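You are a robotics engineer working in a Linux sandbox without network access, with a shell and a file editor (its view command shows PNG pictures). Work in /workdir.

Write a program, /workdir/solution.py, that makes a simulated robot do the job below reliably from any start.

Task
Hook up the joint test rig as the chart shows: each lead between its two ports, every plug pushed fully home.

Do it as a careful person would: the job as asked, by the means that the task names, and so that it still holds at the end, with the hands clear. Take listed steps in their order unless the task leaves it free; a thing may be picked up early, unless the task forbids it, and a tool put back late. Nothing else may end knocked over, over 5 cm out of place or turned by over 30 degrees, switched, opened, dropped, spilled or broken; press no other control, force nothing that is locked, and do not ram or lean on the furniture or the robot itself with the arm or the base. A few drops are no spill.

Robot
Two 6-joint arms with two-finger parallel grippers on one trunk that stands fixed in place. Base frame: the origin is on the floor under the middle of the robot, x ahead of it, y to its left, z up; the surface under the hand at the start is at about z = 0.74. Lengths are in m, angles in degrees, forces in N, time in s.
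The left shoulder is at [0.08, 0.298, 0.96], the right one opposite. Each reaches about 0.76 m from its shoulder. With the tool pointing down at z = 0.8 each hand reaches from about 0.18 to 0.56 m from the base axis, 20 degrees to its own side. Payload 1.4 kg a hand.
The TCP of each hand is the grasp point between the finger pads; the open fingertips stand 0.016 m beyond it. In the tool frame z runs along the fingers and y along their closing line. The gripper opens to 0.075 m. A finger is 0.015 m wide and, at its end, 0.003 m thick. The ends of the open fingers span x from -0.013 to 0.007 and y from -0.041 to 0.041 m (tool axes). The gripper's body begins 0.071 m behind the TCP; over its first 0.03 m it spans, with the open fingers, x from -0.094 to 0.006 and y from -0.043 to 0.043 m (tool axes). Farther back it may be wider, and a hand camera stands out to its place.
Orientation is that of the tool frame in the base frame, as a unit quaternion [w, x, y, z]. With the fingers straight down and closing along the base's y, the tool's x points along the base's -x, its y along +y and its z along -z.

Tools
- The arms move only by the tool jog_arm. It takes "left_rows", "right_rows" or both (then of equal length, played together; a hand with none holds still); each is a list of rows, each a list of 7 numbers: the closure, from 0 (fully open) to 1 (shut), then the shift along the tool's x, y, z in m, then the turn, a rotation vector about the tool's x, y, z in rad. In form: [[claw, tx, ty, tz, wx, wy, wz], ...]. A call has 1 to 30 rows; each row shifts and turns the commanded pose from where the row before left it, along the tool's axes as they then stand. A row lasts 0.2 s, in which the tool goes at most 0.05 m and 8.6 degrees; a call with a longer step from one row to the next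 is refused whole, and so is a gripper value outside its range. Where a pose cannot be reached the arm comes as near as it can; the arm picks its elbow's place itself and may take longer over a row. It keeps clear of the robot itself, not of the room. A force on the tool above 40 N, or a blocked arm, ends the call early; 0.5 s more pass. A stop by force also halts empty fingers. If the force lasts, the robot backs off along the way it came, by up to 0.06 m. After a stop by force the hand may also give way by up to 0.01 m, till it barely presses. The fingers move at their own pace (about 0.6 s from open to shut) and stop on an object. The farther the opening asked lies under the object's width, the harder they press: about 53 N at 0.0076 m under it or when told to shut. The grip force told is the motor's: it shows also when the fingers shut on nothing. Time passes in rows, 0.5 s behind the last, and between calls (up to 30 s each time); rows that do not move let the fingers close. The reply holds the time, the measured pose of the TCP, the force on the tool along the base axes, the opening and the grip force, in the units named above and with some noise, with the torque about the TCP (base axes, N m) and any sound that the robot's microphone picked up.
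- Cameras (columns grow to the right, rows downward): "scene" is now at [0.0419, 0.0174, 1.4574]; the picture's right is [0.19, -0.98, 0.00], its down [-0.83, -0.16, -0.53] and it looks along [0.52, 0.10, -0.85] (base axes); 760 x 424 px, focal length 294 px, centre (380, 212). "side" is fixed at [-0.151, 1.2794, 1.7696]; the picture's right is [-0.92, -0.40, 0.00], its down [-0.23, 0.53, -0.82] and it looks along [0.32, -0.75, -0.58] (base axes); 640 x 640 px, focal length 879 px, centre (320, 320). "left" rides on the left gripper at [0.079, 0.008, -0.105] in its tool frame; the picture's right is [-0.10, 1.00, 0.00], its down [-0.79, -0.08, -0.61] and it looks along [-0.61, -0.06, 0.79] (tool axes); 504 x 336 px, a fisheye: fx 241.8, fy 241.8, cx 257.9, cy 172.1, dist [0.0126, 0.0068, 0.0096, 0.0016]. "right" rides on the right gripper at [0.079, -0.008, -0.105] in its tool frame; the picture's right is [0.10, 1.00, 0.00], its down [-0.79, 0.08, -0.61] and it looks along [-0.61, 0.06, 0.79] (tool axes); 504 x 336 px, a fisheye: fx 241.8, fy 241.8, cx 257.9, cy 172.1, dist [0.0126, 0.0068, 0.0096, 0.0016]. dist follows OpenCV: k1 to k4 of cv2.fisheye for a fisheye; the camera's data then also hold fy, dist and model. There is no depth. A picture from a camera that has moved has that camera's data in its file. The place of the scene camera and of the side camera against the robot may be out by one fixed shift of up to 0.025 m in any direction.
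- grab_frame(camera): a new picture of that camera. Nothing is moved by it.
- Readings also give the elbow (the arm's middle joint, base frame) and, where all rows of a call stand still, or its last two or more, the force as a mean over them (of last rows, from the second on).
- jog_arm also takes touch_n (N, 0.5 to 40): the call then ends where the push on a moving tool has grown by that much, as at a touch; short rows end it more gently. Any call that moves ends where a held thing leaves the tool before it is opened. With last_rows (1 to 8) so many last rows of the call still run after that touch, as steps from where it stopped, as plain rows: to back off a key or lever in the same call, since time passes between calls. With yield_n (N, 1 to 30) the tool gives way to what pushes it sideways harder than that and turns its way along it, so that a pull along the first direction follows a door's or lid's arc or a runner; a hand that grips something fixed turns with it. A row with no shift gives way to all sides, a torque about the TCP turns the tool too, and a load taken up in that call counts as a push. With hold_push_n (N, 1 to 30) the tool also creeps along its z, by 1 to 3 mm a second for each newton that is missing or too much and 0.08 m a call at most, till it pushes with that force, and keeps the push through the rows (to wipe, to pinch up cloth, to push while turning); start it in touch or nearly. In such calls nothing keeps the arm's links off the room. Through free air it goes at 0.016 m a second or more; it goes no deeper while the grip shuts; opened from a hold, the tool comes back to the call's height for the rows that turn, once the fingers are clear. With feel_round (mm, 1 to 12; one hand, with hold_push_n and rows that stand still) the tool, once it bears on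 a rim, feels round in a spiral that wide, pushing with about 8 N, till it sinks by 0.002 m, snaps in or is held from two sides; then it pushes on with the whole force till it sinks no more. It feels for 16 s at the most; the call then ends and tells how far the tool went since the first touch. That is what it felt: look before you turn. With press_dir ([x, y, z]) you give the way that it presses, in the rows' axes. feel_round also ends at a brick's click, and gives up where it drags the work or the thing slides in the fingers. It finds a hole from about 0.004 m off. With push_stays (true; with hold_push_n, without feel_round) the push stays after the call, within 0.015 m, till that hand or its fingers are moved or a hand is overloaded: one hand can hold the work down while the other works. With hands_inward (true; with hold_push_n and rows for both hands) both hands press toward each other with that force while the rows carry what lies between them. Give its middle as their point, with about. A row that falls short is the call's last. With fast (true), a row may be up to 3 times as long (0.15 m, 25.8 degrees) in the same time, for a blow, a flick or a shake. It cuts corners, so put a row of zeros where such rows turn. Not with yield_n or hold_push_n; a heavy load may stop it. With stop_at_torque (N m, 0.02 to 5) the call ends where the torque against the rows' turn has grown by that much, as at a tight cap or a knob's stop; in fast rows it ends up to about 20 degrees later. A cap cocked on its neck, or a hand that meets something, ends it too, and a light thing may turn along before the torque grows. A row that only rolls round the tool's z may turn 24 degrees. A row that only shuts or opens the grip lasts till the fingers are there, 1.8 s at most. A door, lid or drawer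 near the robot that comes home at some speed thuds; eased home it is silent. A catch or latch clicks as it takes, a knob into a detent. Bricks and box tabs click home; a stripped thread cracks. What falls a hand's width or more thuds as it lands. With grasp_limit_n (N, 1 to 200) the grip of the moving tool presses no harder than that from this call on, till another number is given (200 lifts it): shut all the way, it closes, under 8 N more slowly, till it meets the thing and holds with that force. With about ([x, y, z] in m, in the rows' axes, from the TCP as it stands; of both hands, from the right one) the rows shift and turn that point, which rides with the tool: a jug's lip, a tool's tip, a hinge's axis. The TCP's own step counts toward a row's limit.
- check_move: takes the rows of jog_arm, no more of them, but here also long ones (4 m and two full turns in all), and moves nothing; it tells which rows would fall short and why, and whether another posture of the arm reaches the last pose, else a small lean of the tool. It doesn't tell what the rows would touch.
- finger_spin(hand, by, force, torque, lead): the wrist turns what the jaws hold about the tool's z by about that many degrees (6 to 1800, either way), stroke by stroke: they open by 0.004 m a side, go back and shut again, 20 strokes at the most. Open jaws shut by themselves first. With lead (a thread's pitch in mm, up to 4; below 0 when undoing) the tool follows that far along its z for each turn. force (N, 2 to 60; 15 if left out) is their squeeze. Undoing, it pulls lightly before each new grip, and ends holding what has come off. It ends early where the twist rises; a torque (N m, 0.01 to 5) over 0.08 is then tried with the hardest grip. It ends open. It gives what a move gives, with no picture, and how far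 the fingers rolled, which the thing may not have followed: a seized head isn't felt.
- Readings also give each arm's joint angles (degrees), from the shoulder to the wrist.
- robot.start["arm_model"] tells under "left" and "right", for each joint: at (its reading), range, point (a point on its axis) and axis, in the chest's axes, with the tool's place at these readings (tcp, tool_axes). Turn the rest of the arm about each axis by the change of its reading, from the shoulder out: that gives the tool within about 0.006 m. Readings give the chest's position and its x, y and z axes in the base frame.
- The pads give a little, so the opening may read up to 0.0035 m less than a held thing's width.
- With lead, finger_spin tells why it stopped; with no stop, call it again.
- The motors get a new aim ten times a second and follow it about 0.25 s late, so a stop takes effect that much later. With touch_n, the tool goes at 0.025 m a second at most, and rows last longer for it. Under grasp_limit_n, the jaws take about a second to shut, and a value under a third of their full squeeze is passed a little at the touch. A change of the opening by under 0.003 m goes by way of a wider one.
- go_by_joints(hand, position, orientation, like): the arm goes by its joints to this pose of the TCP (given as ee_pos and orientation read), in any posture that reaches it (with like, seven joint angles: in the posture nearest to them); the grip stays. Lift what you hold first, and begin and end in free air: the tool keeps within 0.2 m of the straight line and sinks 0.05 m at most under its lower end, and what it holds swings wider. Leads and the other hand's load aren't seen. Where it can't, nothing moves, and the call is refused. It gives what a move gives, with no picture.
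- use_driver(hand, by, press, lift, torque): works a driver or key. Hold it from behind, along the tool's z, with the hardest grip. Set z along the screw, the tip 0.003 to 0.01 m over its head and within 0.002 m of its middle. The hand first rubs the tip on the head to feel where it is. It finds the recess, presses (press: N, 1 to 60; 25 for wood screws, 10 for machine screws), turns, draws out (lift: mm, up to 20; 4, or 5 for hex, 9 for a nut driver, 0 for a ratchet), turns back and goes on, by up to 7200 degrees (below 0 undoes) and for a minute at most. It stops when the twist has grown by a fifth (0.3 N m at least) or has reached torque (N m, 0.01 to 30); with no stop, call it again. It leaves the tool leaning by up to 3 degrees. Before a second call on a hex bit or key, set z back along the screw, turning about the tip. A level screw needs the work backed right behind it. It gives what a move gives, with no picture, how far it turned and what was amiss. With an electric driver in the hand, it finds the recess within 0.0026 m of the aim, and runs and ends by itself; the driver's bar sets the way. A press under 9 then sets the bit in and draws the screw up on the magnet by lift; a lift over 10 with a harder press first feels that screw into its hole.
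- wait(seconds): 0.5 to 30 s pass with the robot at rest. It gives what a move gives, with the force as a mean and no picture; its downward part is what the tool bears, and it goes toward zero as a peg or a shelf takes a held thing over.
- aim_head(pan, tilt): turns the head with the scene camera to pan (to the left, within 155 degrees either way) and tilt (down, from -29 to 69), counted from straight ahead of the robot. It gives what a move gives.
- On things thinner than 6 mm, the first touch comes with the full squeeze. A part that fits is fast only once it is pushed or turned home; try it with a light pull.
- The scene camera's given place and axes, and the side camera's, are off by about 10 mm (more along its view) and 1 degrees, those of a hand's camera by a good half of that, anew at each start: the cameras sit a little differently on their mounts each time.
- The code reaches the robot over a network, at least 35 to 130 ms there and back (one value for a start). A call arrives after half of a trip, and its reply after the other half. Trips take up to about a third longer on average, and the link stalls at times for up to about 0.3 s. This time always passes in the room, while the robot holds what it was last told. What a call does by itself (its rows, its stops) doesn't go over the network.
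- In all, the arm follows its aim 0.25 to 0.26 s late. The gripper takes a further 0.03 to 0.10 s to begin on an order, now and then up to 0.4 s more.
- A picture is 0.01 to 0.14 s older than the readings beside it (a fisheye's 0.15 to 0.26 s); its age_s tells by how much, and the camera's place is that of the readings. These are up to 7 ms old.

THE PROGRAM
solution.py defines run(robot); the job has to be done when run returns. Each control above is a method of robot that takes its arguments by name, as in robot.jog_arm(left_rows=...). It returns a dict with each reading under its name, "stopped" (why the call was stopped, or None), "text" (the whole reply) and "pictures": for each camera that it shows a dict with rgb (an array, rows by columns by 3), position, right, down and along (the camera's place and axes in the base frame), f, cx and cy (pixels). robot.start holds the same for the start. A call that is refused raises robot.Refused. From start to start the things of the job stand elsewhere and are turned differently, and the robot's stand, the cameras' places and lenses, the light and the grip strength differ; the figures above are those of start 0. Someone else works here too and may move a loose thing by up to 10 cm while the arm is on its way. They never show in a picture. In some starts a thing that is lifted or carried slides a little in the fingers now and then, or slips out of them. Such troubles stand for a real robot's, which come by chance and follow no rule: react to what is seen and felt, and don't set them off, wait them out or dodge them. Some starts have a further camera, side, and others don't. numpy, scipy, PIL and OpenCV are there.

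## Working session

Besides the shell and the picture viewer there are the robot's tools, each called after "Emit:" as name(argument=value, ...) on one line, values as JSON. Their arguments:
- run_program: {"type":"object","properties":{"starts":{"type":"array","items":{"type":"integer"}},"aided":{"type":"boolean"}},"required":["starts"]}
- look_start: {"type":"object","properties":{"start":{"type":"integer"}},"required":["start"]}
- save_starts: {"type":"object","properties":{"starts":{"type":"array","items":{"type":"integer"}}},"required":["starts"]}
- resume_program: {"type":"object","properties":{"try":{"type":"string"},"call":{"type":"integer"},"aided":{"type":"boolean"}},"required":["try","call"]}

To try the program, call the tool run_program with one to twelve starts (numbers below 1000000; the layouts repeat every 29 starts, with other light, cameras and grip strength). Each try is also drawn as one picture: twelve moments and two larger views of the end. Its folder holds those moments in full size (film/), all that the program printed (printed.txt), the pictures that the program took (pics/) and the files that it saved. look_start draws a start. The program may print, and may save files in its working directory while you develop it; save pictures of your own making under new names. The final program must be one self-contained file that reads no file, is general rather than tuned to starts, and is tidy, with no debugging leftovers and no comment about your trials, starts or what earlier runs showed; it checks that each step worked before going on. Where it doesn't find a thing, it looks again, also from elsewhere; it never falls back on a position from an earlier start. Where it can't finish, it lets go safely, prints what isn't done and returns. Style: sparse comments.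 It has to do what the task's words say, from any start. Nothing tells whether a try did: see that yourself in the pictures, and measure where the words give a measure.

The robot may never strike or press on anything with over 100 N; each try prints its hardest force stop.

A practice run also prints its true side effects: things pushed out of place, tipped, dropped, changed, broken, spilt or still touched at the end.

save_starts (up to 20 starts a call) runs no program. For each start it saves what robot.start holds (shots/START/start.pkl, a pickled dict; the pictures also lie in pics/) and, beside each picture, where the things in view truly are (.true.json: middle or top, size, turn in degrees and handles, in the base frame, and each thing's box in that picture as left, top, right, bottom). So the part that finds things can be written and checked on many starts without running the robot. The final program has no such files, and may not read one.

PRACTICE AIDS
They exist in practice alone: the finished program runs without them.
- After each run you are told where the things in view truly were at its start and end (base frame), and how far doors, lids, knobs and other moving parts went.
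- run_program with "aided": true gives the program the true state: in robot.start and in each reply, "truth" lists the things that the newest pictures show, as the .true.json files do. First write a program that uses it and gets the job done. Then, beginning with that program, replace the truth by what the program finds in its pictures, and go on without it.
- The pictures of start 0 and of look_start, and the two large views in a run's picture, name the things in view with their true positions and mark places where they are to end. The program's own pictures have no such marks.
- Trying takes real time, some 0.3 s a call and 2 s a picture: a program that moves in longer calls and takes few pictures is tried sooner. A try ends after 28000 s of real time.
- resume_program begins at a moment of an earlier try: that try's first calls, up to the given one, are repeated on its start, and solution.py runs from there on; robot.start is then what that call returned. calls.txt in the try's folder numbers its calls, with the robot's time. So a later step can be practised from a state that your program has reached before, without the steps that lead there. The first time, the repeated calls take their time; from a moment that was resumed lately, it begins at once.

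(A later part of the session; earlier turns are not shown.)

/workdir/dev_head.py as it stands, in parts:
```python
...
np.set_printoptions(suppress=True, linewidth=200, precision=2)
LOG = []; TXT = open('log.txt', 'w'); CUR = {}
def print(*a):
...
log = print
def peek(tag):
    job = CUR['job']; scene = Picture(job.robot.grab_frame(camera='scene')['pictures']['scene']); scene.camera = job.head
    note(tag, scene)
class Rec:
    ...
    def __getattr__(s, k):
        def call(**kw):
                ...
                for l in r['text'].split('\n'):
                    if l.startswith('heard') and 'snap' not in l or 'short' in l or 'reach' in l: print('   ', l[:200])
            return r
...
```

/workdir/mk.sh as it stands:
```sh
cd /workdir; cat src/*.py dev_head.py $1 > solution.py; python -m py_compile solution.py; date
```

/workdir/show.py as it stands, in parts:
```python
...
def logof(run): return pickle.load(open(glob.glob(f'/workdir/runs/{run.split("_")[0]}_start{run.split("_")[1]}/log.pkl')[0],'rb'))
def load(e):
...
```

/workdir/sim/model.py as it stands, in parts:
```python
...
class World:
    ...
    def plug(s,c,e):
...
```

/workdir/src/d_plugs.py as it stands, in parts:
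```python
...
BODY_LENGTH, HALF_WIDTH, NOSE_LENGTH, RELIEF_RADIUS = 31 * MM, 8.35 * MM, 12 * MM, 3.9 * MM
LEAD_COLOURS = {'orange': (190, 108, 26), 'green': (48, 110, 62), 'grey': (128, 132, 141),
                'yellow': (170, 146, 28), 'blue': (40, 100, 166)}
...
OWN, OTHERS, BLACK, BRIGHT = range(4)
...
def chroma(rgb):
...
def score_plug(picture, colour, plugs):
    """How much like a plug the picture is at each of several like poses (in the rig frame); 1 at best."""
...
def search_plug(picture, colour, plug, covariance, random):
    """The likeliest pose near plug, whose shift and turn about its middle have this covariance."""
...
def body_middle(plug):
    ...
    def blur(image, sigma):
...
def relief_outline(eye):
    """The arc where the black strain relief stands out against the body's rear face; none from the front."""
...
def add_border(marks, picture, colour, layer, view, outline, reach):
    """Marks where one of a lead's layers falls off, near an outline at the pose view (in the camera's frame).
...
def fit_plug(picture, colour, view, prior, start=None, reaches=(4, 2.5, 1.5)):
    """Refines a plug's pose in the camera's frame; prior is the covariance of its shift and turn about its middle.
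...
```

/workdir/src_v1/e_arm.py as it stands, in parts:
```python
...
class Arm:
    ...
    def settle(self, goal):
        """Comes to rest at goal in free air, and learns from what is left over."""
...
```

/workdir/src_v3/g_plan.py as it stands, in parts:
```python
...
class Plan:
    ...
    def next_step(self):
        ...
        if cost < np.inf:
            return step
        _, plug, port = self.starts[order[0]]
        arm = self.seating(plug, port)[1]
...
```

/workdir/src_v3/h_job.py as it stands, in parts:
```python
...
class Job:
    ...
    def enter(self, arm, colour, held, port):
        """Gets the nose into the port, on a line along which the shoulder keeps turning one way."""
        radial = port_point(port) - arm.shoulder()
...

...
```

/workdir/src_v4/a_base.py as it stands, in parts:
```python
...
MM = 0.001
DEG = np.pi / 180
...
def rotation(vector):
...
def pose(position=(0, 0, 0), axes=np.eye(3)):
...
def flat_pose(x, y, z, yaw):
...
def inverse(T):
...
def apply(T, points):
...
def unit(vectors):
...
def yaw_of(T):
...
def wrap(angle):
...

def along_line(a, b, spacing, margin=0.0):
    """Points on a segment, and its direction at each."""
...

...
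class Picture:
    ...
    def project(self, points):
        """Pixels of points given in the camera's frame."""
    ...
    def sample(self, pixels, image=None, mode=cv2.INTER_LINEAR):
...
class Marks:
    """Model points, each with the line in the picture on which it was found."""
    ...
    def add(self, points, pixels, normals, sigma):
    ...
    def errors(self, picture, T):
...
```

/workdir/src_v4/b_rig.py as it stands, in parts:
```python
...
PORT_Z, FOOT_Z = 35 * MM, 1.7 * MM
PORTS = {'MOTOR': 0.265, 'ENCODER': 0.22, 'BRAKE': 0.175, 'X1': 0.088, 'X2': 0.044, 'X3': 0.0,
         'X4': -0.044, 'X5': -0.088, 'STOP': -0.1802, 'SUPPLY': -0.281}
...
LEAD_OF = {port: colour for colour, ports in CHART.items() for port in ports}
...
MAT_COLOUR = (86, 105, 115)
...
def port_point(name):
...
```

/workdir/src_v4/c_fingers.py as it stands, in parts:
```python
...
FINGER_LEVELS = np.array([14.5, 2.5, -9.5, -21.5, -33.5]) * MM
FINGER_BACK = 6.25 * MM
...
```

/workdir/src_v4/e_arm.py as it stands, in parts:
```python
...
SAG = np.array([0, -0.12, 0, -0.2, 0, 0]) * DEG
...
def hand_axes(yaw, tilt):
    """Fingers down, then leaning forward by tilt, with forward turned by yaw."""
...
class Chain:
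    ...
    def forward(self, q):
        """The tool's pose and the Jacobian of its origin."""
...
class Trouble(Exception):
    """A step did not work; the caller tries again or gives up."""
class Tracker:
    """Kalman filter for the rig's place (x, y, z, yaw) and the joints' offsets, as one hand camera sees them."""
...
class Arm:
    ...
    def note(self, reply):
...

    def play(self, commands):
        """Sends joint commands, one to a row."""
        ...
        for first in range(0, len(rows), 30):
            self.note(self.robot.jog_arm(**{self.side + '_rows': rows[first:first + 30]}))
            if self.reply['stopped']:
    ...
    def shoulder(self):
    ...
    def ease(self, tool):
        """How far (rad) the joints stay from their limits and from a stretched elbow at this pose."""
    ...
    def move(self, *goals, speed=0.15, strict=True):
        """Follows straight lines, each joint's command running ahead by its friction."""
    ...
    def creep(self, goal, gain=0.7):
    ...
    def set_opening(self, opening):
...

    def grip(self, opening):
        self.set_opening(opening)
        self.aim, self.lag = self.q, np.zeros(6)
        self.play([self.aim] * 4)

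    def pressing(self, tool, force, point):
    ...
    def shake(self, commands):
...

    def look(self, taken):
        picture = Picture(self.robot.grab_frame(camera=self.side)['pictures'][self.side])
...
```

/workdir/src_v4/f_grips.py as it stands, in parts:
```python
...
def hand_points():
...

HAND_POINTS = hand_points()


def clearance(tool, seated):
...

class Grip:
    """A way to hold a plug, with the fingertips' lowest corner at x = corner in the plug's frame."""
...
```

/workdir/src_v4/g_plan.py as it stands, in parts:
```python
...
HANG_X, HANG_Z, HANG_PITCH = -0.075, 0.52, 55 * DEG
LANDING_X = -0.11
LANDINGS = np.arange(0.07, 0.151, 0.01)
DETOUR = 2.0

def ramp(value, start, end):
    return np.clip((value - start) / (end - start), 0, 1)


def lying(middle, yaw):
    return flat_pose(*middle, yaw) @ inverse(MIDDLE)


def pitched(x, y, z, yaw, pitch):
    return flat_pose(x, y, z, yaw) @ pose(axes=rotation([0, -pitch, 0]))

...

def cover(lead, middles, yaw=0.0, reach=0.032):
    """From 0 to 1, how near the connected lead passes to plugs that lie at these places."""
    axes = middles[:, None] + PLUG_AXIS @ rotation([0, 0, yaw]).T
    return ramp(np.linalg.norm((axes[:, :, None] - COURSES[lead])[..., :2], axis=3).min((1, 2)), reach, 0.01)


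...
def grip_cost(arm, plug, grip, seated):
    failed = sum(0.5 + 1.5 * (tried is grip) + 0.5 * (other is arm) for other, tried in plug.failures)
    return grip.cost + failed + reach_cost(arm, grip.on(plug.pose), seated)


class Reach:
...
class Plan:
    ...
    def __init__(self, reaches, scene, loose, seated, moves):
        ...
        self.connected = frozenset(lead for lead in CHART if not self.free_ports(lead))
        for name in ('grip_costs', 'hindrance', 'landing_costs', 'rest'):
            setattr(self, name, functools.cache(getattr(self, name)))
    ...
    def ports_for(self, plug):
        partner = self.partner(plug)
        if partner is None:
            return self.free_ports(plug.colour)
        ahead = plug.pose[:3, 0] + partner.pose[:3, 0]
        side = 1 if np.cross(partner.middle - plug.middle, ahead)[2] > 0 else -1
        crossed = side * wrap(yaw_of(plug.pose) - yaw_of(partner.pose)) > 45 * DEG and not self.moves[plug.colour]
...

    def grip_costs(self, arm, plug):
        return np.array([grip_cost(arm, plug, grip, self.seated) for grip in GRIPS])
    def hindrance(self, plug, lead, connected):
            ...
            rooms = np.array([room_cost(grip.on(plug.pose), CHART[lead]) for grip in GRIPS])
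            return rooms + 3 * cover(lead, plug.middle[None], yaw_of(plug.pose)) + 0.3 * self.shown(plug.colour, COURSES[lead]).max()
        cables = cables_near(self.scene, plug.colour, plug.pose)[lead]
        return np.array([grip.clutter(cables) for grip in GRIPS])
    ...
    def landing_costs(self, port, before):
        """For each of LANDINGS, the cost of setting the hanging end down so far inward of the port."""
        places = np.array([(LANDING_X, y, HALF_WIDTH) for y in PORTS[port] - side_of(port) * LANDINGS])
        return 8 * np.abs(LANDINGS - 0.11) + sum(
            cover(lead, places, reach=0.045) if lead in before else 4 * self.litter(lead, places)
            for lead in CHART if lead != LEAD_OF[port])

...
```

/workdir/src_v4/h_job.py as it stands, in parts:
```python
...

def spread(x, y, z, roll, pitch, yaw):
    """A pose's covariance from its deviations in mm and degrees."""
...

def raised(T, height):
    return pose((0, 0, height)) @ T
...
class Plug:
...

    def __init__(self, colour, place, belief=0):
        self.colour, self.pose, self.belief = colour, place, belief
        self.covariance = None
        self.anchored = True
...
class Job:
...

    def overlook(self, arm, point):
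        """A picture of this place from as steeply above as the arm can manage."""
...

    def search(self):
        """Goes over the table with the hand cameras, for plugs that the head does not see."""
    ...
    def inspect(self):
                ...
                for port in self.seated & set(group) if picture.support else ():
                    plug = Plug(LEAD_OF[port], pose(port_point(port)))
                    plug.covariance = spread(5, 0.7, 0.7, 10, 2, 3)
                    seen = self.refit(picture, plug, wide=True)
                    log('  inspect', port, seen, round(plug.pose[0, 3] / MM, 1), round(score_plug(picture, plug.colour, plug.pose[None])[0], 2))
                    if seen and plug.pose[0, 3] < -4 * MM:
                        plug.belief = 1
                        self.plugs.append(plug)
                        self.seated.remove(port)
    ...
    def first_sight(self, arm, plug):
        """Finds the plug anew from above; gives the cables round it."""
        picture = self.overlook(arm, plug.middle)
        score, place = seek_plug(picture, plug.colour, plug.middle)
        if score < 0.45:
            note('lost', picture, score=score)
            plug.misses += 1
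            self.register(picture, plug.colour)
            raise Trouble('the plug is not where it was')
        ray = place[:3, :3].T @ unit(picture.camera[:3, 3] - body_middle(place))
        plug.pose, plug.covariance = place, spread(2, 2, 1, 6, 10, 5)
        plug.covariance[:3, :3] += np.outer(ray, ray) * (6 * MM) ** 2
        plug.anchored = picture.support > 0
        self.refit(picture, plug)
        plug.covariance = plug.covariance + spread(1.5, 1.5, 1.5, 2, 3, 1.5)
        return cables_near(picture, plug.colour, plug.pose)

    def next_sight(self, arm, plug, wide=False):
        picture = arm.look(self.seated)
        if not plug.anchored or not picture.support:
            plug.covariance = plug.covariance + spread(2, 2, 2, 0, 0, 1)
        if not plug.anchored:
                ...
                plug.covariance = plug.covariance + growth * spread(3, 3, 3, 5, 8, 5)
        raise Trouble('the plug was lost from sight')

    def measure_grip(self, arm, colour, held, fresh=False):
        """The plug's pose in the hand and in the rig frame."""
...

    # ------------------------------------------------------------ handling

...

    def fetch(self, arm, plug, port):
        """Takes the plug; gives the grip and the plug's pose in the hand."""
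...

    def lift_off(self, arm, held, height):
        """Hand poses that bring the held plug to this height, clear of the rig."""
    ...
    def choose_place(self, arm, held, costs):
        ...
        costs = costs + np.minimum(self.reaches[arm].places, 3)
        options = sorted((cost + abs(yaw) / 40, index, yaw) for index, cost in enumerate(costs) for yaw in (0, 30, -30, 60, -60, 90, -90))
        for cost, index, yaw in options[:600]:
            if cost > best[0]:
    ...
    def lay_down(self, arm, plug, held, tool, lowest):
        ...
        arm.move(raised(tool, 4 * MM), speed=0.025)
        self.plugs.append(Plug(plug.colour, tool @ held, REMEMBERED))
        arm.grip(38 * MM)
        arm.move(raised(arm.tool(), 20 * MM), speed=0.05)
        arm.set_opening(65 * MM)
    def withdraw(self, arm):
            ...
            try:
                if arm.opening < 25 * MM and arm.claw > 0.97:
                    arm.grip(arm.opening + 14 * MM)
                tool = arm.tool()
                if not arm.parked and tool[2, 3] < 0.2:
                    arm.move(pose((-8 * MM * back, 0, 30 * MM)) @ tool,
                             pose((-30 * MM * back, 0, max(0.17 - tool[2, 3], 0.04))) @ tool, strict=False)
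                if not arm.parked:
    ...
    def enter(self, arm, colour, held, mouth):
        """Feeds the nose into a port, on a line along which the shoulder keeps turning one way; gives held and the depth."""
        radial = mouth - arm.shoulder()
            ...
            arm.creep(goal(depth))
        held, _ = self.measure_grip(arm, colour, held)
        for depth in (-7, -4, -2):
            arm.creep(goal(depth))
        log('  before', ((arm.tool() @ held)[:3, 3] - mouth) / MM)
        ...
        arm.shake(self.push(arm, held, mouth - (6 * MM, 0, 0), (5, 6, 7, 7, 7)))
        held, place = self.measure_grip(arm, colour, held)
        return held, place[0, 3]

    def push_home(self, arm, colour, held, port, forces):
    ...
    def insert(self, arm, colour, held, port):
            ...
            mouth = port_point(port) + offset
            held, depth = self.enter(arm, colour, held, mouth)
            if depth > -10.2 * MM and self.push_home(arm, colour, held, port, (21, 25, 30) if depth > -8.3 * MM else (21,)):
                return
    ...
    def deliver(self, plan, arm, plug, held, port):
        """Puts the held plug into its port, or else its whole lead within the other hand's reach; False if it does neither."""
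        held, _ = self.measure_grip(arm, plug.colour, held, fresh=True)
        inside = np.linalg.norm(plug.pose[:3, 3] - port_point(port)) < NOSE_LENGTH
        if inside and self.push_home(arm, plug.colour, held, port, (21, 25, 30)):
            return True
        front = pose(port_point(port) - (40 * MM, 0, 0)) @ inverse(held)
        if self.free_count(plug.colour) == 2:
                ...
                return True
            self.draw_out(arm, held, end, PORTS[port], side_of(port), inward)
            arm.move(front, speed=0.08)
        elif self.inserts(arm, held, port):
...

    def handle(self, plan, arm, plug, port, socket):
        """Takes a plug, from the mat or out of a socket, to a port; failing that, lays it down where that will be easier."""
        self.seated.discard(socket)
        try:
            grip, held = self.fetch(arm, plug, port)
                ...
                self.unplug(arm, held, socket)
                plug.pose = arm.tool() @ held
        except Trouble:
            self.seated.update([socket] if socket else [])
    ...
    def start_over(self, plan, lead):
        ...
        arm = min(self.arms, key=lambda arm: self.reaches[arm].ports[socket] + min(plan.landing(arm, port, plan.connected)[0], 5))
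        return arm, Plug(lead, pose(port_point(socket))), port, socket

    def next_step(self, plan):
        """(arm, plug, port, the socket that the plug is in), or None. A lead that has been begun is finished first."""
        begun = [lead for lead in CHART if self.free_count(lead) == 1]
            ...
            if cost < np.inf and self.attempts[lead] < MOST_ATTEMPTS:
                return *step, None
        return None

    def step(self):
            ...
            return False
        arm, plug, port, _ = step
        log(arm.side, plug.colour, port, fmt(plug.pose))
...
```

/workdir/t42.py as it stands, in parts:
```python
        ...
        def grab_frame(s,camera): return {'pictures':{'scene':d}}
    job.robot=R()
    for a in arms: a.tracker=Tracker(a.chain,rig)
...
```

```bash
cd /workdir && cat t40.py | head -20; cat > t54.py <<'E'
from t40 import *
from show import logof, load
import re
for s in [0,2,4,5,6,9,16,18]:
    L=logof(f'021_{s}'); txt=open(f'runs/021_start{s}/log.txt').read().split('\n')
    st=[e for e in L if 'state' in e][3]['state']; rig=flat_pose(*st[:4])
    for a in arms: a.tracker=Tracker(a.chain,rig)
    reaches={a:Reach(a) for a in arms}
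    idx=None; steps=[]
    for l in txt:
        m=re.match(r'  (\d+) c\d+ t\d+ (\w+)',l)
        if m:
            if m[2]=='survey': idx=int(m[1])
            if m[2]=='hang': steps[-1]['hang']=True
        m=re.match(r'(left|right) (\w+) (\w+) \[(.*)\]',l)
        if m: steps.append(dict(side=m[1],c=m[2],port=m[3],p=np.array(m[4].split(),float),sv=idx))
    for a,b in zip(steps,steps[1:]):
        if a.get('hang') and a['c']==b['c'] and a['port']!=b['port']:
            e=L[a['sv']]; plan=Plan(reaches,load(e),[],e['seated'],{}); arm=arms[a['side']=='right']
            cost,inw=plan.landing(arm,a['port'],plan.connected); sd=side_of(a['port']); hy=PORTS[a['port']]-sd*inw
            mid=body_middle(flat_pose(b['p'][0]*MM,b['p'][1]*MM,0,b['p'][5]*DEG))
            print(s,a['side'][0],a['c'],a['port'],f'cost {cost:.2f} inw {inw:.2f} hang y {hy*1e3:.0f} -> mid x {mid[0]*1e3:.0f} out {(mid[1]-hy)*-sd*1e3:.0f} yaw {b["p"][5]*-sd:.0f}',sorted(plan.connected))
E
python t54.py
```

```text
from lib import *
class FakeRobot:
    def __init__(s,i): s.start=start(i)
s0=start(0)
arms=[]
for side in('left','right'):
    a=Arm.__new__(Arm); a.side=side; a.sign=1 if side=='left' else -1; a.chain=Chain(s0,side); arms.append(a)
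held=inverse(GRIPS[0].tool)
def at(x,y,z,yaw,pitch): return pose((x,y,z),rotation([0,0,yaw*DEG])@rotation([0,-pitch*DEG,0]))@GRIPS[0].tool
if __name__=='__main__':
  a=arms[0]; a.tracker=Tracker(a.chain,flat_pose(0,0,TABLE_Z,0))
  ys=np.arange(-.2,.51,.05); print('           y ',' '.join(f'{y*100:4.0f}' for y in ys))
  for z,pitch,xs in((.008,0,(.3,.35,.4,.45,.5)),(.035,0,(.5,.55)),(.15,0,(.4,.45)),(.3,15,(.38,.42,.46)),(.3,25,(.38,.42,.46)),(.44,40,(.42,.46,.5)),(.51,40,(.38,.42,.46,.5)),(.51,50,(.38,.42,.46,.5)),(.51,60,(.38,.42,.46,.5))):
    for x in xs:
      for yaw in (0,-30) if z>.4 else (0,):
        print(f'z{z:.2f} p{pitch} x{x:.2f} {yaw:3d}',' '.join(f'{a.ease(at(x,y,z,yaw,pitch))/DEG:4.0f}'.replace(' -57','   .') for y in ys))
0 l blue X5 cost 0.37 inw 0.11 hang y -198 -> mid x -158 out 17 yaw 53 []
0 l orange MOTOR cost 0.00 inw 0.11 hang y 155 -> mid x -137 out 18 yaw 38 ['blue']
0 l grey BRAKE cost 0.20 inw 0.13 hang y 45 -> mid x -140 out -4 yaw 26 ['blue', 'orange']
0 l green X2 cost 1.03 inw 0.11 hang y 154 -> mid x -148 out -9 yaw 26 ['blue', 'grey', 'orange']
0 l green X2 cost 1.03 inw 0.11 hang y 154 -> mid x -148 out -7 yaw 30 ['blue', 'grey', 'orange']
0 r yellow STOP cost 0.35 inw 0.13 hang y -50 -> mid x -127 out -5 yaw 34 ['blue', 'green', 'grey', 'orange']
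2 l grey BRAKE cost 0.26 inw 0.12 hang y 55 -> mid x -137 out 1 yaw 30 []
2 r blue SUPPLY cost 0.00 inw 0.11 hang y -171 -> mid x -140 out 17 yaw 38 ['grey']
2 l green ENCODER cost 0.14 inw 0.11 hang y 110 -> mid x -153 out 10 yaw 34 ['blue', 'grey']
4 l grey BRAKE cost 0.06 inw 0.11 hang y 65 -> mid x -150 out 13 yaw 52 []
4 l orange X1 cost 0.20 inw 0.13 hang y 218 -> mid x -119 out -10 yaw 30 ['grey']
4 l green ENCODER cost 1.04 inw 0.11 hang y 110 -> mid x -161 out 123 yaw 60 ['grey', 'orange']
4 r yellow STOP cost 0.04 inw 0.11 hang y -70 -> mid x -140 out 18 yaw 41 ['green', 'grey', 'orange']
4 r blue X5 cost 0.24 inw 0.14 hang y -228 -> mid x -151 out -20 yaw 56 ['green', 'grey', 'orange', 'yellow']
5 l orange X1 cost 0.00 inw 0.11 hang y 198 -> mid x -150 out 16 yaw 45 []
5 l green X2 cost 0.24 inw 0.14 hang y 184 -> mid x -160 out 3 yaw 49 ['orange']
5 r blue SUPPLY cost 0.00 inw 0.11 hang y -171 -> mid x -165 out 10 yaw 26 ['green', 'orange']
5 l grey X3 cost 0.44 inw 0.15 hang y 150 -> mid x -135 out 17 yaw 45 ['blue', 'green', 'orange']
5 r yellow X4 cost 0.08 inw 0.12 hang y -164 -> mid x -149 out 11 yaw 45 ['blue', 'green', 'grey', 'orange']
6 r blue SUPPLY cost 0.00 inw 0.11 hang y -171 -> mid x -139 out 17 yaw 45 []
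6 l orange X1 cost 0.00 inw 0.11 hang y 198 -> mid x -141 out 13 yaw 41 ['blue']
6 l green ENCODER cost 0.60 inw 0.08 hang y 140 -> mid x -139 out 20 yaw 30 ['blue', 'orange']
6 l grey X3 cost 0.44 inw 0.15 hang y 150 -> mid x -110 out 18 yaw 34 ['blue', 'green', 'orange']
6 r yellow X4 cost 0.08 inw 0.12 hang y -164 -> mid x -153 out 20 yaw 49 ['blue', 'green', 'grey', 'orange']
9 l blue X5 cost 0.40 inw 0.14 hang y -228 -> mid x -117 out -39 yaw 19 []
9 l grey X3 cost 0.08 inw 0.12 hang y 120 -> mid x -137 out 22 yaw 41 ['blue']
9 l green X2 cost 0.49 inw 0.07 hang y 114 -> mid x -171 out 38 yaw 30 ['blue', 'grey']
9 l orange X1 cost 1.07 inw 0.15 hang y 238 -> mid x -187 out 21 yaw 60 ['blue', 'green', 'grey']
9 l yellow X4 cost 0.08 inw 0.12 hang y -164 -> mid x -128 out -2 yaw 45 ['blue', 'green', 'grey', 'orange']
16 l orange MOTOR cost 0.00 inw 0.11 hang y 155 -> mid x -151 out 6 yaw 34 []
16 l grey X3 cost 0.44 inw 0.15 hang y 150 -> mid x -149 out -2 yaw 45 ['orange']
16 l green X2 cost 1.03 inw 0.11 hang y 154 -> mid x -128 out 16 yaw 34 ['grey', 'orange']
16 r blue SUPPLY cost 0.00 inw 0.11 hang y -171 -> mid x -143 out 32 yaw 64 ['green', 'grey', 'orange']
16 r yellow STOP cost 0.35 inw 0.13 hang y -50 -> mid x -158 out -1 yaw 45 ['blue', 'green', 'grey', 'orange']
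18 l orange X1 cost 0.00 inw 0.11 hang y 198 -> mid x -161 out 19 yaw 41 []
18 l green ENCODER cost 1.01 inw 0.10 hang y 120 -> mid x -153 out -1 yaw 139 ['orange']
18 l green ENCODER cost 0.98 inw 0.10 hang y 120 -> mid x -128 out 3 yaw 68 ['orange']
18 r blue SUPPLY cost 0.00 inw 0.11 hang y -171 -> mid x -144 out 1 yaw 41 ['green', 'orange']
18 l grey X3 cost 0.44 inw 0.15 hang y 150 -> mid x -139 out -4 yaw 41 ['blue', 'green', 'orange']
18 r yellow X4 cost 0.08 inw 0.12 hang y -164 -> mid x -136 out 0 yaw 37 ['blue', 'green', 'grey', 'orange']
```

```bash
cd /workdir && python - <<'E'
def edit(p, *pairs):
    s=open(p).read()
    for a,b in pairs:
        assert s.count(a)==1,(p,a,s.count(a))
        s=s.replace(a,b)
    open(p,'w').write(s)

s=open('src/f_grips.py').read()
i=s.index('class Grip:')
s=s[:i]+'''def most(cables, span, width):
    """From 0 to 1, whether a cable lies in this rectangle of PATCH."""
    x, y, _ = np.moveaxis(PATCH, 2, 0)
    return np.sort(cables[(x > span[0]) & (x < span[1]) & (y > min(width)) & (y < max(width))])[-8:].mean()


class Grip:
    """A way to hold a plug, with the fingertips' lowest corner at x = corner in the plug's frame.

    The fingers come straight down, or they come down nearly shut BEHIND or AHEAD of the plug, open there and
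    slide along it, which pushes other cables out of their way."""

    def __init__(self, corner, tilt, entry=STRAIGHT, flipped=False, tail=False):
        corner, tilt = corner * MM, tilt * DEG
        self.axes = hand_axes(np.pi * flipped, tilt)
        self.tip = np.array([corner, 0, (3 if tail else 5.5) * MM - HALF_WIDTH])
        self.entry, self.tail = entry, tail
        self.inserts = tilt > 30 * DEG and not flipped and not tail
        self.opening = (17 if tail else 27) * MM
        self.widths = np.array([2.5, 9] if tail else [14.5, 19.8]) * MM
        self.cost = abs(corner + 21 * MM) / (20 * MM) + abs(tilt - 35 * DEG) * 2.5 if self.inserts else 0.5 + flipped + tail
        extent = np.array([-14 * np.tan(tilt) - 1, 11 + 12 * np.tan(40 * DEG - tilt)]) * MM
        self.span = np.sort(corner + extent * (-1 if flipped else 1))
        self.shift, self.entry_opening = {STRAIGHT: (0, self.opening), BEHIND: (-BODY_LENGTH - MM - self.span[1], 13 * MM),
                                          AHEAD: (NOSE_LENGTH + MM - self.span[0], 3 * MM)}[entry]
        self.tool = self.on(np.eye(4))

    def on(self, plug, shift=0):
        """The hand's pose on a plug, or shifted along it; it follows the plug's pitch part of the way."""
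        heading = flat_pose(*plug[:3, 3], yaw_of(plug))
        pitch = -np.arcsin(plug[2, 0])
        axes = heading[:3, :3] @ rotation([0, self.inserts * np.clip(pitch, -10 * DEG, 20 * DEG), 0]) @ self.axes
        tip = apply(heading, rotation([0, pitch, 0]) @ (self.tip * (1, 0, 0)) + (shift, 0, self.tip[2]))
        return pose(tip - axes @ (FINGER_BACK, 0, FINGER_LEVELS[0]), axes)

    def covered(self, cables):
        """How much cable lies where the fingers close (in the middle, left and right), and where they come down."""
        inner, outer = (3 * MM, 11 * MM) if self.tail else (7 * MM, 16 * MM)
        return ([most(cables, self.span, width) for width in ((-inner, inner), (inner, outer), (-inner, -outer))]
                + [most(cables, self.span + self.shift, np.array([-1, 1]) * (self.entry_opening / 2 + 2 * MM))])

    def clutter(self, cables):
        above, left, right, entry = self.covered(cables)
        if self.entry == STRAIGHT:
            return 5 * above + 1.5 * (left + right)
        return 1.2 * above + 0.2 * (left + right) + 3 * min(left, right) * (1 - above) + 5 * entry


def hidden_top(picture, colour, view):
    """How far another cable hides the top of a held plug: at its front, in its middle and at its rear."""
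    points = [[[(x + step, y, 8.5) for step in (-3, -1, 1, 3)] for y in np.arange(-6.5, 7)] for x in (-5, -14, -23)]
    pixels = picture.project(apply(view, np.array(points) * MM))
    signs = [picture.sample(pixels, picture.maps[name]) for name in LEAD_COLOURS if name not in (colour, 'grey')]
    if colour != 'grey':
        grey, own = (chroma(LEAD_COLOURS[name]) - chroma(MAT_COLOUR) for name in ('grey', colour))
        signs.append(ramp((picture.sample(pixels, picture.tint) - grey) @ (own - grey) / np.sum((own - grey) ** 2), 0.25, 0.1))
    return cv2.blur(np.max(signs, axis=0).mean(2), (3, 1), borderType=cv2.BORDER_REPLICATE).max(1)


NOSE = np.array(list(itertools.product((0, NOSE_LENGTH), (-6 * MM, 6 * MM), (-5 * MM, 5 * MM))))
PATCH = np.array([[(x, y, 7) for y in np.arange(-18, 18.1, 1.5)] for x in np.arange(-60, 39, 1.5)]) * MM
GRIPS = [Grip(-21, 35), Grip(-17, 35), Grip(-24, 35), Grip(-19, 44),
         Grip(-21, 35, BEHIND), Grip(-24, 35, BEHIND), Grip(-19, 44, BEHIND), Grip(-20, 35, AHEAD),
         Grip(-21, 10), Grip(-12, 10), Grip(-29, 10), Grip(-24, 10, BEHIND), Grip(-17, 10, AHEAD),
         Grip(-10, 10, flipped=True), Grip(-20, 10, flipped=True), Grip(-12, 35, flipped=True),
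         Grip(-15, 10, BEHIND, flipped=True), Grip(-10, 10, AHEAD, flipped=True),
         Grip(-42.5, 35, tail=True), Grip(-33.5, 3, flipped=True, tail=True)]
'''
s=s.replace('''HAND_POINTS = hand_points()
''','''HAND_POINTS = hand_points()
STRAIGHT, BEHIND, AHEAD = range(3)
''')
s=s.replace("        extent = np","        self.cost += (0, 0.4, 0.7)[entry]\n        extent = np")
open('src/f_grips.py','w').write(s)

edit('src/a_base.py',('''def along_line(''','''def ramp(value, start, end):
    return np.clip((value - start) / (end - start), 0, 1)


def spread(x, y, z, roll, pitch, yaw):
    """A pose's covariance from its deviations in mm and degrees."""
    return np.diag([x * MM, y * MM, z * MM, roll * DEG, pitch * DEG, yaw * DEG]) ** 2


def along_line('''))

open('src/d_plugs.py','a').write('''

def fit_held(picture, colour, view, slack, random):
    """The pose (in the camera's frame) of a plug that was held at view; None if the picture shows nothing like it."""
    marks = Marks()
    add_border(marks, picture, colour, BLACK, view, relief_outline(inverse(view)[:3, 3]), 3)
    if slack == 1 and len(marks.points) > 5 and np.median(np.abs(marks.errors(picture, view))) < 0.6:
        return view
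    near, _, body, relief = fit_plug(picture, colour, view, slack * spread(0.6, 0.5, 0.7, 0.5, 2, 0.5))
    note('refit', picture, colour, near, body=body, relief=relief, change=inverse(view) @ near)
    if body > 0.5 and relief > 0.7:
        return near
    wide = spread(6, 0.5, 3.5, 0.5, 14, 0.5)
    start = inverse(picture.camera) @ search_plug(picture, colour, picture.camera @ view, wide, random)
    far, _, far_body, _ = fit_plug(picture, colour, view, wide, start)
    gain = np.subtract(*[score_plug(picture, colour, picture.camera @ fit[None])[0] for fit in (far, near)])
    note('refit', picture, colour, far, body=far_body, gain=gain, change=inverse(view) @ far)
    if far_body > 0.55 and gain > 0.3:
        return far
    if body > 0.6 or body > 0.15 and relief > 0.7:
        return near
    return view if body + 0.4 * relief > 0.35 or slack > 1 else None
''')

edit('src/e_arm.py',
('''    def play(self, commands):''','''    def play(self, commands, **options):'''),
('''rows[first:first + 30]}))''','''rows[first:first + 30]}, **options))'''),
('''    def grip(self, opening):
        self.set_opening(opening)
        self.aim, self.lag = self.q, np.zeros(6)
        self.play([self.aim] * 4)
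''','''    def grip(self, opening, force=200):
        self.set_opening(opening)
        self.aim, self.lag = self.q, np.zeros(6)
        self.play([self.aim] * (4 if force == 200 else 7), grasp_limit_n=force)
'''),
('''    def look(self, taken):''','''    def settle(self):
        """Takes out an offset from the aim that stays even when the joints are shaken free."""
        def offset():
            return np.linalg.norm(self.chain.forward(self.aim)[0][:3, 3] - self.reading[:3, 3])

        if offset() > 6 * MM:
            log('  settle', offset() / MM)
            self.shake([self.aim] * 4)
            log('  settle', offset() / MM)
            if offset() > 3.5 * MM:
                self.command = self.chain.forward(self.q + SAG)[0]
                self.play([self.aim] * 2)

    def look(self, taken):'''))

edit('src/g_plan.py',
('''LANDING_X = -0.11
''','''LANDING_X, LANDING_OUTWARD, LANDING_YAW = -0.143, 0.01, 41 * DEG
'''),
('''def ramp(value, start, end):
    return np.clip((value - start) / (end - start), 0, 1)


''',''),
('''def cover(lead, middles, yaw=0.0, reach=0.032):
    """From 0 to 1, how near the connected lead passes to plugs that lie at these places."""
    axes = middles[:, None] + PLUG_AXIS @ rotation([0, 0, yaw]).T
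    return ramp(np.linalg.norm((axes[:, :, None] - COURSES[lead])[..., :2], axis=3).min((1, 2)), reach, 0.01)
''','''def distances(points, cable):
    return np.linalg.norm((points[..., None, :] - cable)[..., :2], axis=-1).min(-1)


def cover(cable, middles, yaw, reach):
    """From 0 to 1, how near the points of a cable come to plugs that lie at these places."""
    return ramp(distances(middles[:, None] + PLUG_AXIS @ rotation([0, 0, yaw]).T, cable).min(1), reach, 0.008)
'''),
('''    failed = sum(0.5 + 1.5 * (tried is grip) + 0.5 * (other is arm) for other, tried in plug.failures)
    return grip.cost + failed + reach_cost(arm, grip.on(plug.pose), seated)
''','''    failed = sum(0.4 + 0.4 * (other is arm) + 0.8 * (tried is grip) + 1.2 * (bool(tried) and tried.entry == grip.entry)
                 for other, tried in plug.failures)
    return grip.cost + failed + max(reach_cost(arm, grip.on(plug.pose, shift), seated) for shift in {0, grip.shift})
'''),
("('grip_costs', 'hindrance', 'landing_costs', 'rest')","('cable', 'grip_costs', 'hindrance', 'landing_costs', 'rest')"),
('''    def grip_costs(self''','''    def cable(self, lead):
        """Points along a connected lead: as it shows, or as it will lie."""
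        if lead not in self.connected:
            return COURSES[lead]
        points = np.array([(x, y, np.interp(x, (-0.14, -0.04), (0.003, PORT_Z)))
                           for x in np.arange(-0.26, -0.05, 0.004) for y in np.arange(-0.33, 0.33, 0.003)])
        points = points[self.shown(lead, points) > 0.4]
        points = points[distances(points, COURSES[lead]) < 0.045]
        return np.vstack([points, COURSES[lead][distances(COURSES[lead], points) > 0.025]]) if len(points) else COURSES[lead]

    def grip_costs(self'''),
('''            return rooms + 3 * cover(lead, plug.middle[None], yaw_of(plug.pose)) + 0.3 * self.shown(plug.colour, COURSES[lead]).max()
''','''            crossed = self.shown(plug.colour, COURSES[lead]).max()
            return rooms + 3 * cover(COURSES[lead], plug.middle[None], yaw_of(plug.pose), 0.032) + 0.3 * crossed
'''),
('''        places = np.array([(LANDING_X, y, HALF_WIDTH) for y in PORTS[port] - side_of(port) * LANDINGS])
        return 8 * np.abs(LANDINGS - 0.11) + sum(
            cover(lead, places, reach=0.045) if lead in before else 4 * self.litter(lead, places)
''','''        side = side_of(port)
        places = np.array([(LANDING_X, y, HALF_WIDTH) for y in PORTS[port] - side * (LANDINGS + LANDING_OUTWARD)])
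        return 6 * np.abs(LANDINGS - 0.11) + sum(
            2.5 * cover(self.cable(lead), places, -side * LANDING_YAW, 0.038) if lead in before else 4 * self.litter(lead, places)
'''))

s=open('src/h_job.py').read()
a=s.index('def spread('); b=s.index('def raised(')
s=s[:a]+s[b:]
a=s.index('    def overlook('); b=s.index('    def search(')
s=s[:a]+'''    def overlook(self, arm, point, heading=None):
        """A picture of this place from as steeply above, and as nearly along the heading, as the arm can manage."""
        radial = point - arm.shoulder()
        easy = 0.7 * np.arctan2(radial[1], radial[0])
        turn = 0 if heading is None else np.clip(easy + wrap(2 * (heading - easy)) / 2, -60 * DEG, 60 * DEG) - easy
        views = itertools.product(np.arange(0, 51, 5) * DEG, (0, 0.3, 0.6, 1))
        for tilt, share in sorted(views, key=lambda view: view[0] + 0.5 * view[1] * abs(turn)):
            axes = hand_axes(easy + (1 - share) * turn, tilt)
            eye, ray = axes @ arm.mount[:3, 3], axes @ (-0.3, 0, 1)
            tool = pose(point - ray * (point[2] - eye[2] - 0.11) / ray[2] - eye, axes)
            if clearance(tool, self.seated) > 15 * MM and arm.ease(tool) > 6 * DEG:
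                break
        arm.set_opening(50 * MM)
        arm.move(tool, speed=0.2)
        return arm.look(self.seated)

'''+s[b:]
a=s.index('    def measure_grip('); b=s.index('    # ------------------------------------------------------------ handling')
s=s[:a]+'''    def measure_grip(self, arm, colour, held):
        """The plug's pose in the hand and in the rig frame."""
        picture = arm.look(self.seated)
        view = fit_held(picture, colour, inverse(arm.mount) @ held, 1, self.random)
        if view is None:
            raise Trouble('the plug has slipped')
        note('held', picture, colour, view, held=GRIPS[0].tool @ arm.mount @ view, plug=picture.camera @ view)
        return arm.mount @ view, picture.camera @ view

'''+s[b:]
a=s.index('    def fetch('); b=s.index('    def lift_off(')
s=s[:a]+'''    def approach(self, arm, plug, grip):
        """Brings the open fingers round the plug."""
        def goal(height, shift=0):
            return raised(grip.on(plug.pose, shift), height * MM + max(0, HALF_WIDTH - plug.middle[2]) * plug.anchored)

        arm.set_opening(grip.opening)
        arm.move(goal(95), goal(58), speed=0.15)
        self.next_sight(arm, plug, wide=True)
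        if max(reach_cost(arm, goal(0, shift), self.seated) for shift in (0, grip.shift)) == np.inf:
            raise Trouble('the plug lies otherwise')
        arm.move(goal(24), speed=0.08)
        self.next_sight(arm, plug)
        if grip.shift:
            arm.set_opening(grip.entry_opening)
            arm.move(goal(24, grip.shift), speed=0.05)
        for height in (17, 11, 6, 1, -2) if grip.shift else (17, 11, 6):
            arm.creep(goal(height, grip.shift))
        if grip.shift:
            peek('entry', arm)
            arm.set_opening(grip.opening)
            for shift in np.linspace(grip.shift, 0, int(abs(grip.shift) / (8 * MM)) + 2):
                arm.creep(goal(-2, shift))
        self.next_sight(arm, plug)
        for height in (0, 0, 0, 0) if grip.shift else (3, 0.7, 0, 0, 0):
            arm.creep(goal(height))
            error = rotation([0, 0, -yaw_of(plug.pose)]) @ (arm.tool() - goal(0))[:3, 3]
            log('  creep', height, error / MM)
            if height < 1 and np.all(np.abs(error) < np.array([2, 3, 1.2]) * MM):
                break
        if error[2] > 4.5 * MM:
            raise Trouble('the fingers rest on something')

    def close_on(self, arm, plug, grip):
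        """Shuts the fingers, gently at first; gives the plug's pose in the hand and whether a cable lies on its front."""
        held = inverse(arm.tool()) @ plug.pose
        for force in (18, 200):
            arm.grip(0, force)
            log('  width', round(arm.opening / MM, 1))
            if not grip.widths[0] < arm.opening < grip.widths[1]:
                raise Trouble(f'the fingers shut to {arm.opening / MM:.1f} mm')
        nose = unit(held[:3, 0] * (1, 0, 1))
        side = np.array([0, np.sign(grip.axes[1, 1]), 0])
        view = inverse(arm.mount) @ pose(held[:3, 3] * (1, 0, 1), np.column_stack([nose, side, np.cross(nose, side)]))
        picture = arm.look(self.seated)
        if grip.inserts:
            view = fit_held(picture, plug.colour, view, 3, self.random)
        hidden = hidden_top(picture, plug.colour, view) > 0.6
        note('grasp', picture, plug.colour, view, hidden=hidden, held=GRIPS[0].tool @ arm.mount @ view)
        if hidden.all() and not grip.tail:
            raise Trouble('a cable is caught between the fingers')
        return arm.mount @ view, hidden[0]

    def fetch(self, arm, plug, port):
        """Takes the plug and draws it out from under what lies on it; gives the grip and the plug's pose in the hand."""
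        plug.failures.append((arm, None))
        cables = np.max(list(self.first_sight(arm, plug).values()), axis=0)
        grip = self.choose_grip(arm, plug, cables, port)
        plug.failures[-1] = arm, grip
        self.approach(arm, plug, grip)
        held, under = self.close_on(arm, plug, grip)
        under |= grip.entry == BEHIND or most(cables, (grip.span[1] - 4 * MM, NOSE_LENGTH), (-5 * MM, 5 * MM)) > 0.5
        if under and plug.socket is None:
            back = rotation([0, 0, yaw_of(plug.pose)]) @ (grip.span[1] - NOSE_LENGTH - 14 * MM, 0, 3 * MM)
            arm.move(pose(back) @ arm.tool(), speed=0.03, strict=False)
            peek('back', arm)
        return grip, held

'''+s[b:]
open('src/h_job.py','w').write(s)
edit('src/h_job.py',
('''    def __init__(self, colour, place, belief=0):
        self.colour, self.pose, self.belief = colour, place, belief
''','''    def __init__(self, colour, place, belief=0, socket=None):
        self.colour, self.pose, self.belief, self.socket = colour, place, belief, socket
'''),
("plug = Plug(LEAD_OF[port], pose(port_point(port)))\n","plug = Plug(LEAD_OF[port], pose(port_point(port)), 1, port)\n"),
('''                    if seen and plug.pose[0, 3] < -4 * MM:
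                        plug.belief = 1
''','''                    if seen and plug.pose[0, 3] < -2.2 * MM:
                        plug.socket = port if plug.pose[0, 3] > -NOSE_LENGTH else None
'''),
("picture = self.overlook(arm, plug.middle)\n","picture = self.overlook(arm, plug.middle, yaw_of(plug.pose))\n"),
('''        if score < 0.45:
            note('lost', picture, score=score)
            plug.misses += 1
            self.register(picture, plug.colour)
            raise Trouble('the plug is not where it was')
        ray = place[:3, :3].T @ unit(picture.camera[:3, 3] - body_middle(place))
        plug.pose, plug.covariance = place, spread(2, 2, 1, 6, 10, 5)
        plug.covariance[:3, :3] += np.outer(ray, ray) * (6 * MM) ** 2
        plug.anchored = picture.support > 0
        self.refit(picture, plug)
        plug.covariance = plug.covariance + spread(1.5, 1.5, 1.5, 2, 3, 1.5)
''','''        ray = place[:3, :3].T @ unit(picture.camera[:3, 3] - body_middle(place))
        seen = Plug(plug.colour, place)
        seen.covariance = spread(2, 2, 1, 6, 10, 5)
        seen.covariance[:3, :3] += np.outer(ray, ray) * (6 * MM) ** 2
        if score < (0.4 if self.refit(picture, seen) else 0.55):
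            note('lost', picture, score=score)
            plug.misses += 1
            self.register(picture, plug.colour)
            raise Trouble('the plug is not where it was')
        plug.pose, plug.covariance = seen.pose, seen.covariance + spread(1.5, 1.5, 1.5, 2, 3, 1.5)
        plug.anchored = picture.support > 0
'''),
("        raise Trouble('the plug was lost from sight')","        plug.misses += 0.5\n        raise Trouble('the plug was lost from sight')"),
("for yaw in (0, 30, -30, 60, -60, 90, -90))\n        for cost, index, yaw in options[:600]:","for yaw in range(-150, 151, 30))\n        for cost, index, yaw in options[:900]:"),
('''        self.plugs.append(Plug(plug.colour, tool @ held, REMEMBERED))
''','''        self.plugs.append(Plug(plug.colour, tool @ held, REMEMBERED))
        self.plugs[-1].failures = plug.failures[-1:] if np.linalg.norm(self.plugs[-1].middle - plug.middle) < 0.02 else []
'''),
('''                if arm.opening < 25 * MM and arm.claw > 0.97:
                    arm.grip(arm.opening + 14 * MM)
''','''                if arm.opening < 25 * MM and arm.claw > 0.97:
                    x, _, z = arm.tool()[:3, 3]
                    if z > 0.07 and arm.opening > 2 * MM and back == 1:
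                        arm.move(pose((min(0, -0.1 - x), 0, 0.04 - z)) @ arm.tool(), speed=0.08, strict=False)
                    arm.grip(arm.opening + 14 * MM)
'''),
('''        held, _ = self.measure_grip(arm, colour, held)
        for offset in ENTRY_OFFSETS:
''','''        arm.settle()
        held, _ = self.measure_grip(arm, colour, held)
        for attempt, offset in enumerate(ENTRY_OFFSETS):
'''),
('''            held, depth = self.enter(arm, colour, held, mouth)
            if depth > -10.2 * MM and self.push_home(''','''            held, place = self.enter(arm, colour, held, mouth)
            depth = place[0, 3]
            inside = depth > -10.2 * MM or attempt == 1 and np.linalg.norm(place[1:3, 3] - mouth[1:]) < 3 * MM
            if inside and self.push_home('''),
('''        held, place = self.measure_grip(arm, colour, held)
        return held, place[0, 3]
''','''        return self.measure_grip(arm, colour, held)
'''),
("turning one way; gives held and the depth.","turning one way."),
('''        held, _ = self.measure_grip(arm, plug.colour, held, fresh=True)
        inside = np.linalg.norm(plug.pose[:3, 3] - port_point(port)) < NOSE_LENGTH
        if inside and self.push_home(arm, plug.colour, held, port, (21, 25, 30)):
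            return True
''','''        if plug.socket and self.push_home(arm, plug.colour, held, port, (21, 25, 30)):
            return True
'''),
("            self.draw_out(arm, held, end, PORTS[port], side_of(port), inward)\n","            log('  landing', round(float(cost), 2), round(inward, 2))\n            self.draw_out(arm, held, end, PORTS[port], side_of(port), inward)\n"),
('''    def handle(self, plan, arm, plug, port, socket):''','''    def handle(self, plan, arm, plug, port):'''),
('''        self.seated.discard(socket)
''','''        socket = plug.socket if plug.socket in self.seated else None
        self.seated.discard(socket)
'''),
("                plug.pose = arm.tool() @ held\n","                plug.pose, plug.socket = arm.tool() @ held, None\n"),
("return arm, Plug(lead, pose(port_point(socket))), port, socket","return arm, Plug(lead, pose(port_point(socket)), socket=socket), port"),
('''"""(arm, plug, port, the socket that the plug is in), or None.''','''"""(arm, plug, port), or None.'''),
("                return *step, None\n","                return step\n"),
("arm, plug, port, _ = step","arm, plug, port = step"),
)
edit('src/g_plan.py',('''        partner = self.partner(plug)
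        if partner is None:
''','''        partner = self.partner(plug)
        if plug.socket:
            return [plug.socket]
        if partner is None:
'''))
edit('dev_head.py',('''def peek(tag):
''','''def peek(tag, arm=None):
    if arm: return note(tag, arm.look(CUR['job'].seated))
    return
'''),
("if l.startswith('heard') and 'snap' not in l or 'short' in l or 'reach' in l: print('   ', l[:200])",
 "if l.strip() and not l.startswith(('clock', 'left_', 'right_', 'chest', 'head pan', 'heard: snap')) and (l[:25] not in SEEN or l.startswith('heard')): SEEN.add(l[:25]); print('   ', l[:200])"),
("LOG = [];","SEEN = set(); LOG = [];"))
E
sed -i 's/job.robot=R()/job.robot=R(); job.random=None/' t42.py; python t42.py
```

```text
0 10  blu lX5 0.3 0.13| ora lMOT 0.1 0.11| gre lX2 0.3 0.13| gre lBRA 0.9 0.15| yel rSTO 0.2 0.11| 5.2 2.4 9.6
1 10  yel rSTO 1.2 0.13| blu lX5 0.3 0.12| ora lMOT 0.1 0.11| gre lENC 0.5 0.15| gre lBRA 1.0 0.15| 4.5 2.3 10.9
2 10  blu rSUP 0.0 0.11| gre lENC 0.2 0.10| gre lBRA 0.6 0.15| ora lX1 2.5 0.15| yel rX4 0.3 0.14| 4.0 2.5 12.0
3 10  gre lX3 0.0 0.11| ora lMOT 2.0 0.15| gre lX2 0.8 0.15| blu rSUP 0.4 0.11| yel rSTO 0.1 0.11| 2.9 1.8 6.8
4 10  gre lENC 0.1 0.09| gre lX3 1.1 0.13| ora lX1 0.6 0.15| blu rSUP 0.2 0.09| yel rX4 1.8 0.14| 3.3 3.7 10.8
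5 10  ora lMOT 0.1 0.10| gre lX2 0.1 0.13| blu rSUP 0.0 0.11| gre lBRA 0.8 0.15| yel rX4 0.3 0.14| 3.2 3.6 8.8
6 10  blu rSUP 0.3 0.11| ora lX1 0.1 0.12| gre lENC 0.6 0.15| gre lBRA 2.2 0.15| yel rSTO 0.2 0.11| 4.1 3.5 11.0
7 10  ora lX1 0.0 0.11| blu rSUP 0.0 0.11| gre lX2 0.2 0.13| gre lBRA 1.1 0.15| yel rSTO 0.1 0.11| 3.2 2.6 9.7
8 10  gre lX3 0.0 0.11| ora lX1 0.3 0.11| blu rSUP 0.0 0.11| gre lENC 1.0 0.15| yel rSTO 0.1 0.11| 4.8 2.6 8.0
9 10  blu lX5 0.3 0.07| gre lX3 0.1 0.11| gre lX2 0.6 0.15| ora lX1 0.8 0.15| yel rSTO 1.1 0.11| 3.7 3.3 9.5
10 10  ora lMOT 0.0 0.11| gre lENC 0.4 0.15| gre lBRA 0.7 0.15| blu rSUP 0.0 0.11| yel rX4 0.4 0.14| 4.3 4.8 10.8
11 10  ora lMOT 0.0 0.11| blu rSUP 0.0 0.11| gre lENC 0.3 0.15| gre lBRA 1.5 0.15| yel rX4 0.4 0.14| 4.3 2.7 11.2
12 10  gre lENC 0.0 0.11| ora lMOT 0.3 0.13| blu rSUP 0.3 0.11| gre lBRA 0.8 0.15| yel rSTO 0.1 0.11| 3.4 2.6 11.3
13 10  gre lX3 0.1 0.12| ora lX1 0.3 0.11| gre lENC 0.9 0.15| blu rSUP 0.3 0.11| yel rX4 1.4 0.14| 4.3 3.9 11.3
14 10  blu rSUP 0.2 0.14| ora lMOT 0.1 0.11| gre lBRA 0.6 0.11| gre lX2 2.2 0.15| yel rSTO 0.8 0.11| 5.1 4.2 10.6
15 10  gre lX3 0.0 0.11| ora lX1 0.1 0.11| gre lX2 0.8 0.15| blu rSUP 0.1 0.11| yel rSTO 1.7 0.11| 4.1 2.3 10.7
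16 10  gre lBRA 0.0 0.11| ora lX1 0.4 0.11| gre lX2 0.8 0.15| blu rSUP 0.3 0.11| yel rSTO 0.3 0.11| 5.6 3.2 11.2
17 10  yel rSTO 1.1 0.11| blu lX5 0.5 0.12| gre lENC 0.6 0.09| gre lX3 0.6 0.13| ora lX1 2.0 0.15| 4.5 3.3 12.4
18 10  ora lX1 0.0 0.11| blu rSUP 0.1 0.13| gre lBRA 0.5 0.11| gre rX2 3.1 0.07| yel rX4 0.3 0.14| 4.4 2.3 10.1
```

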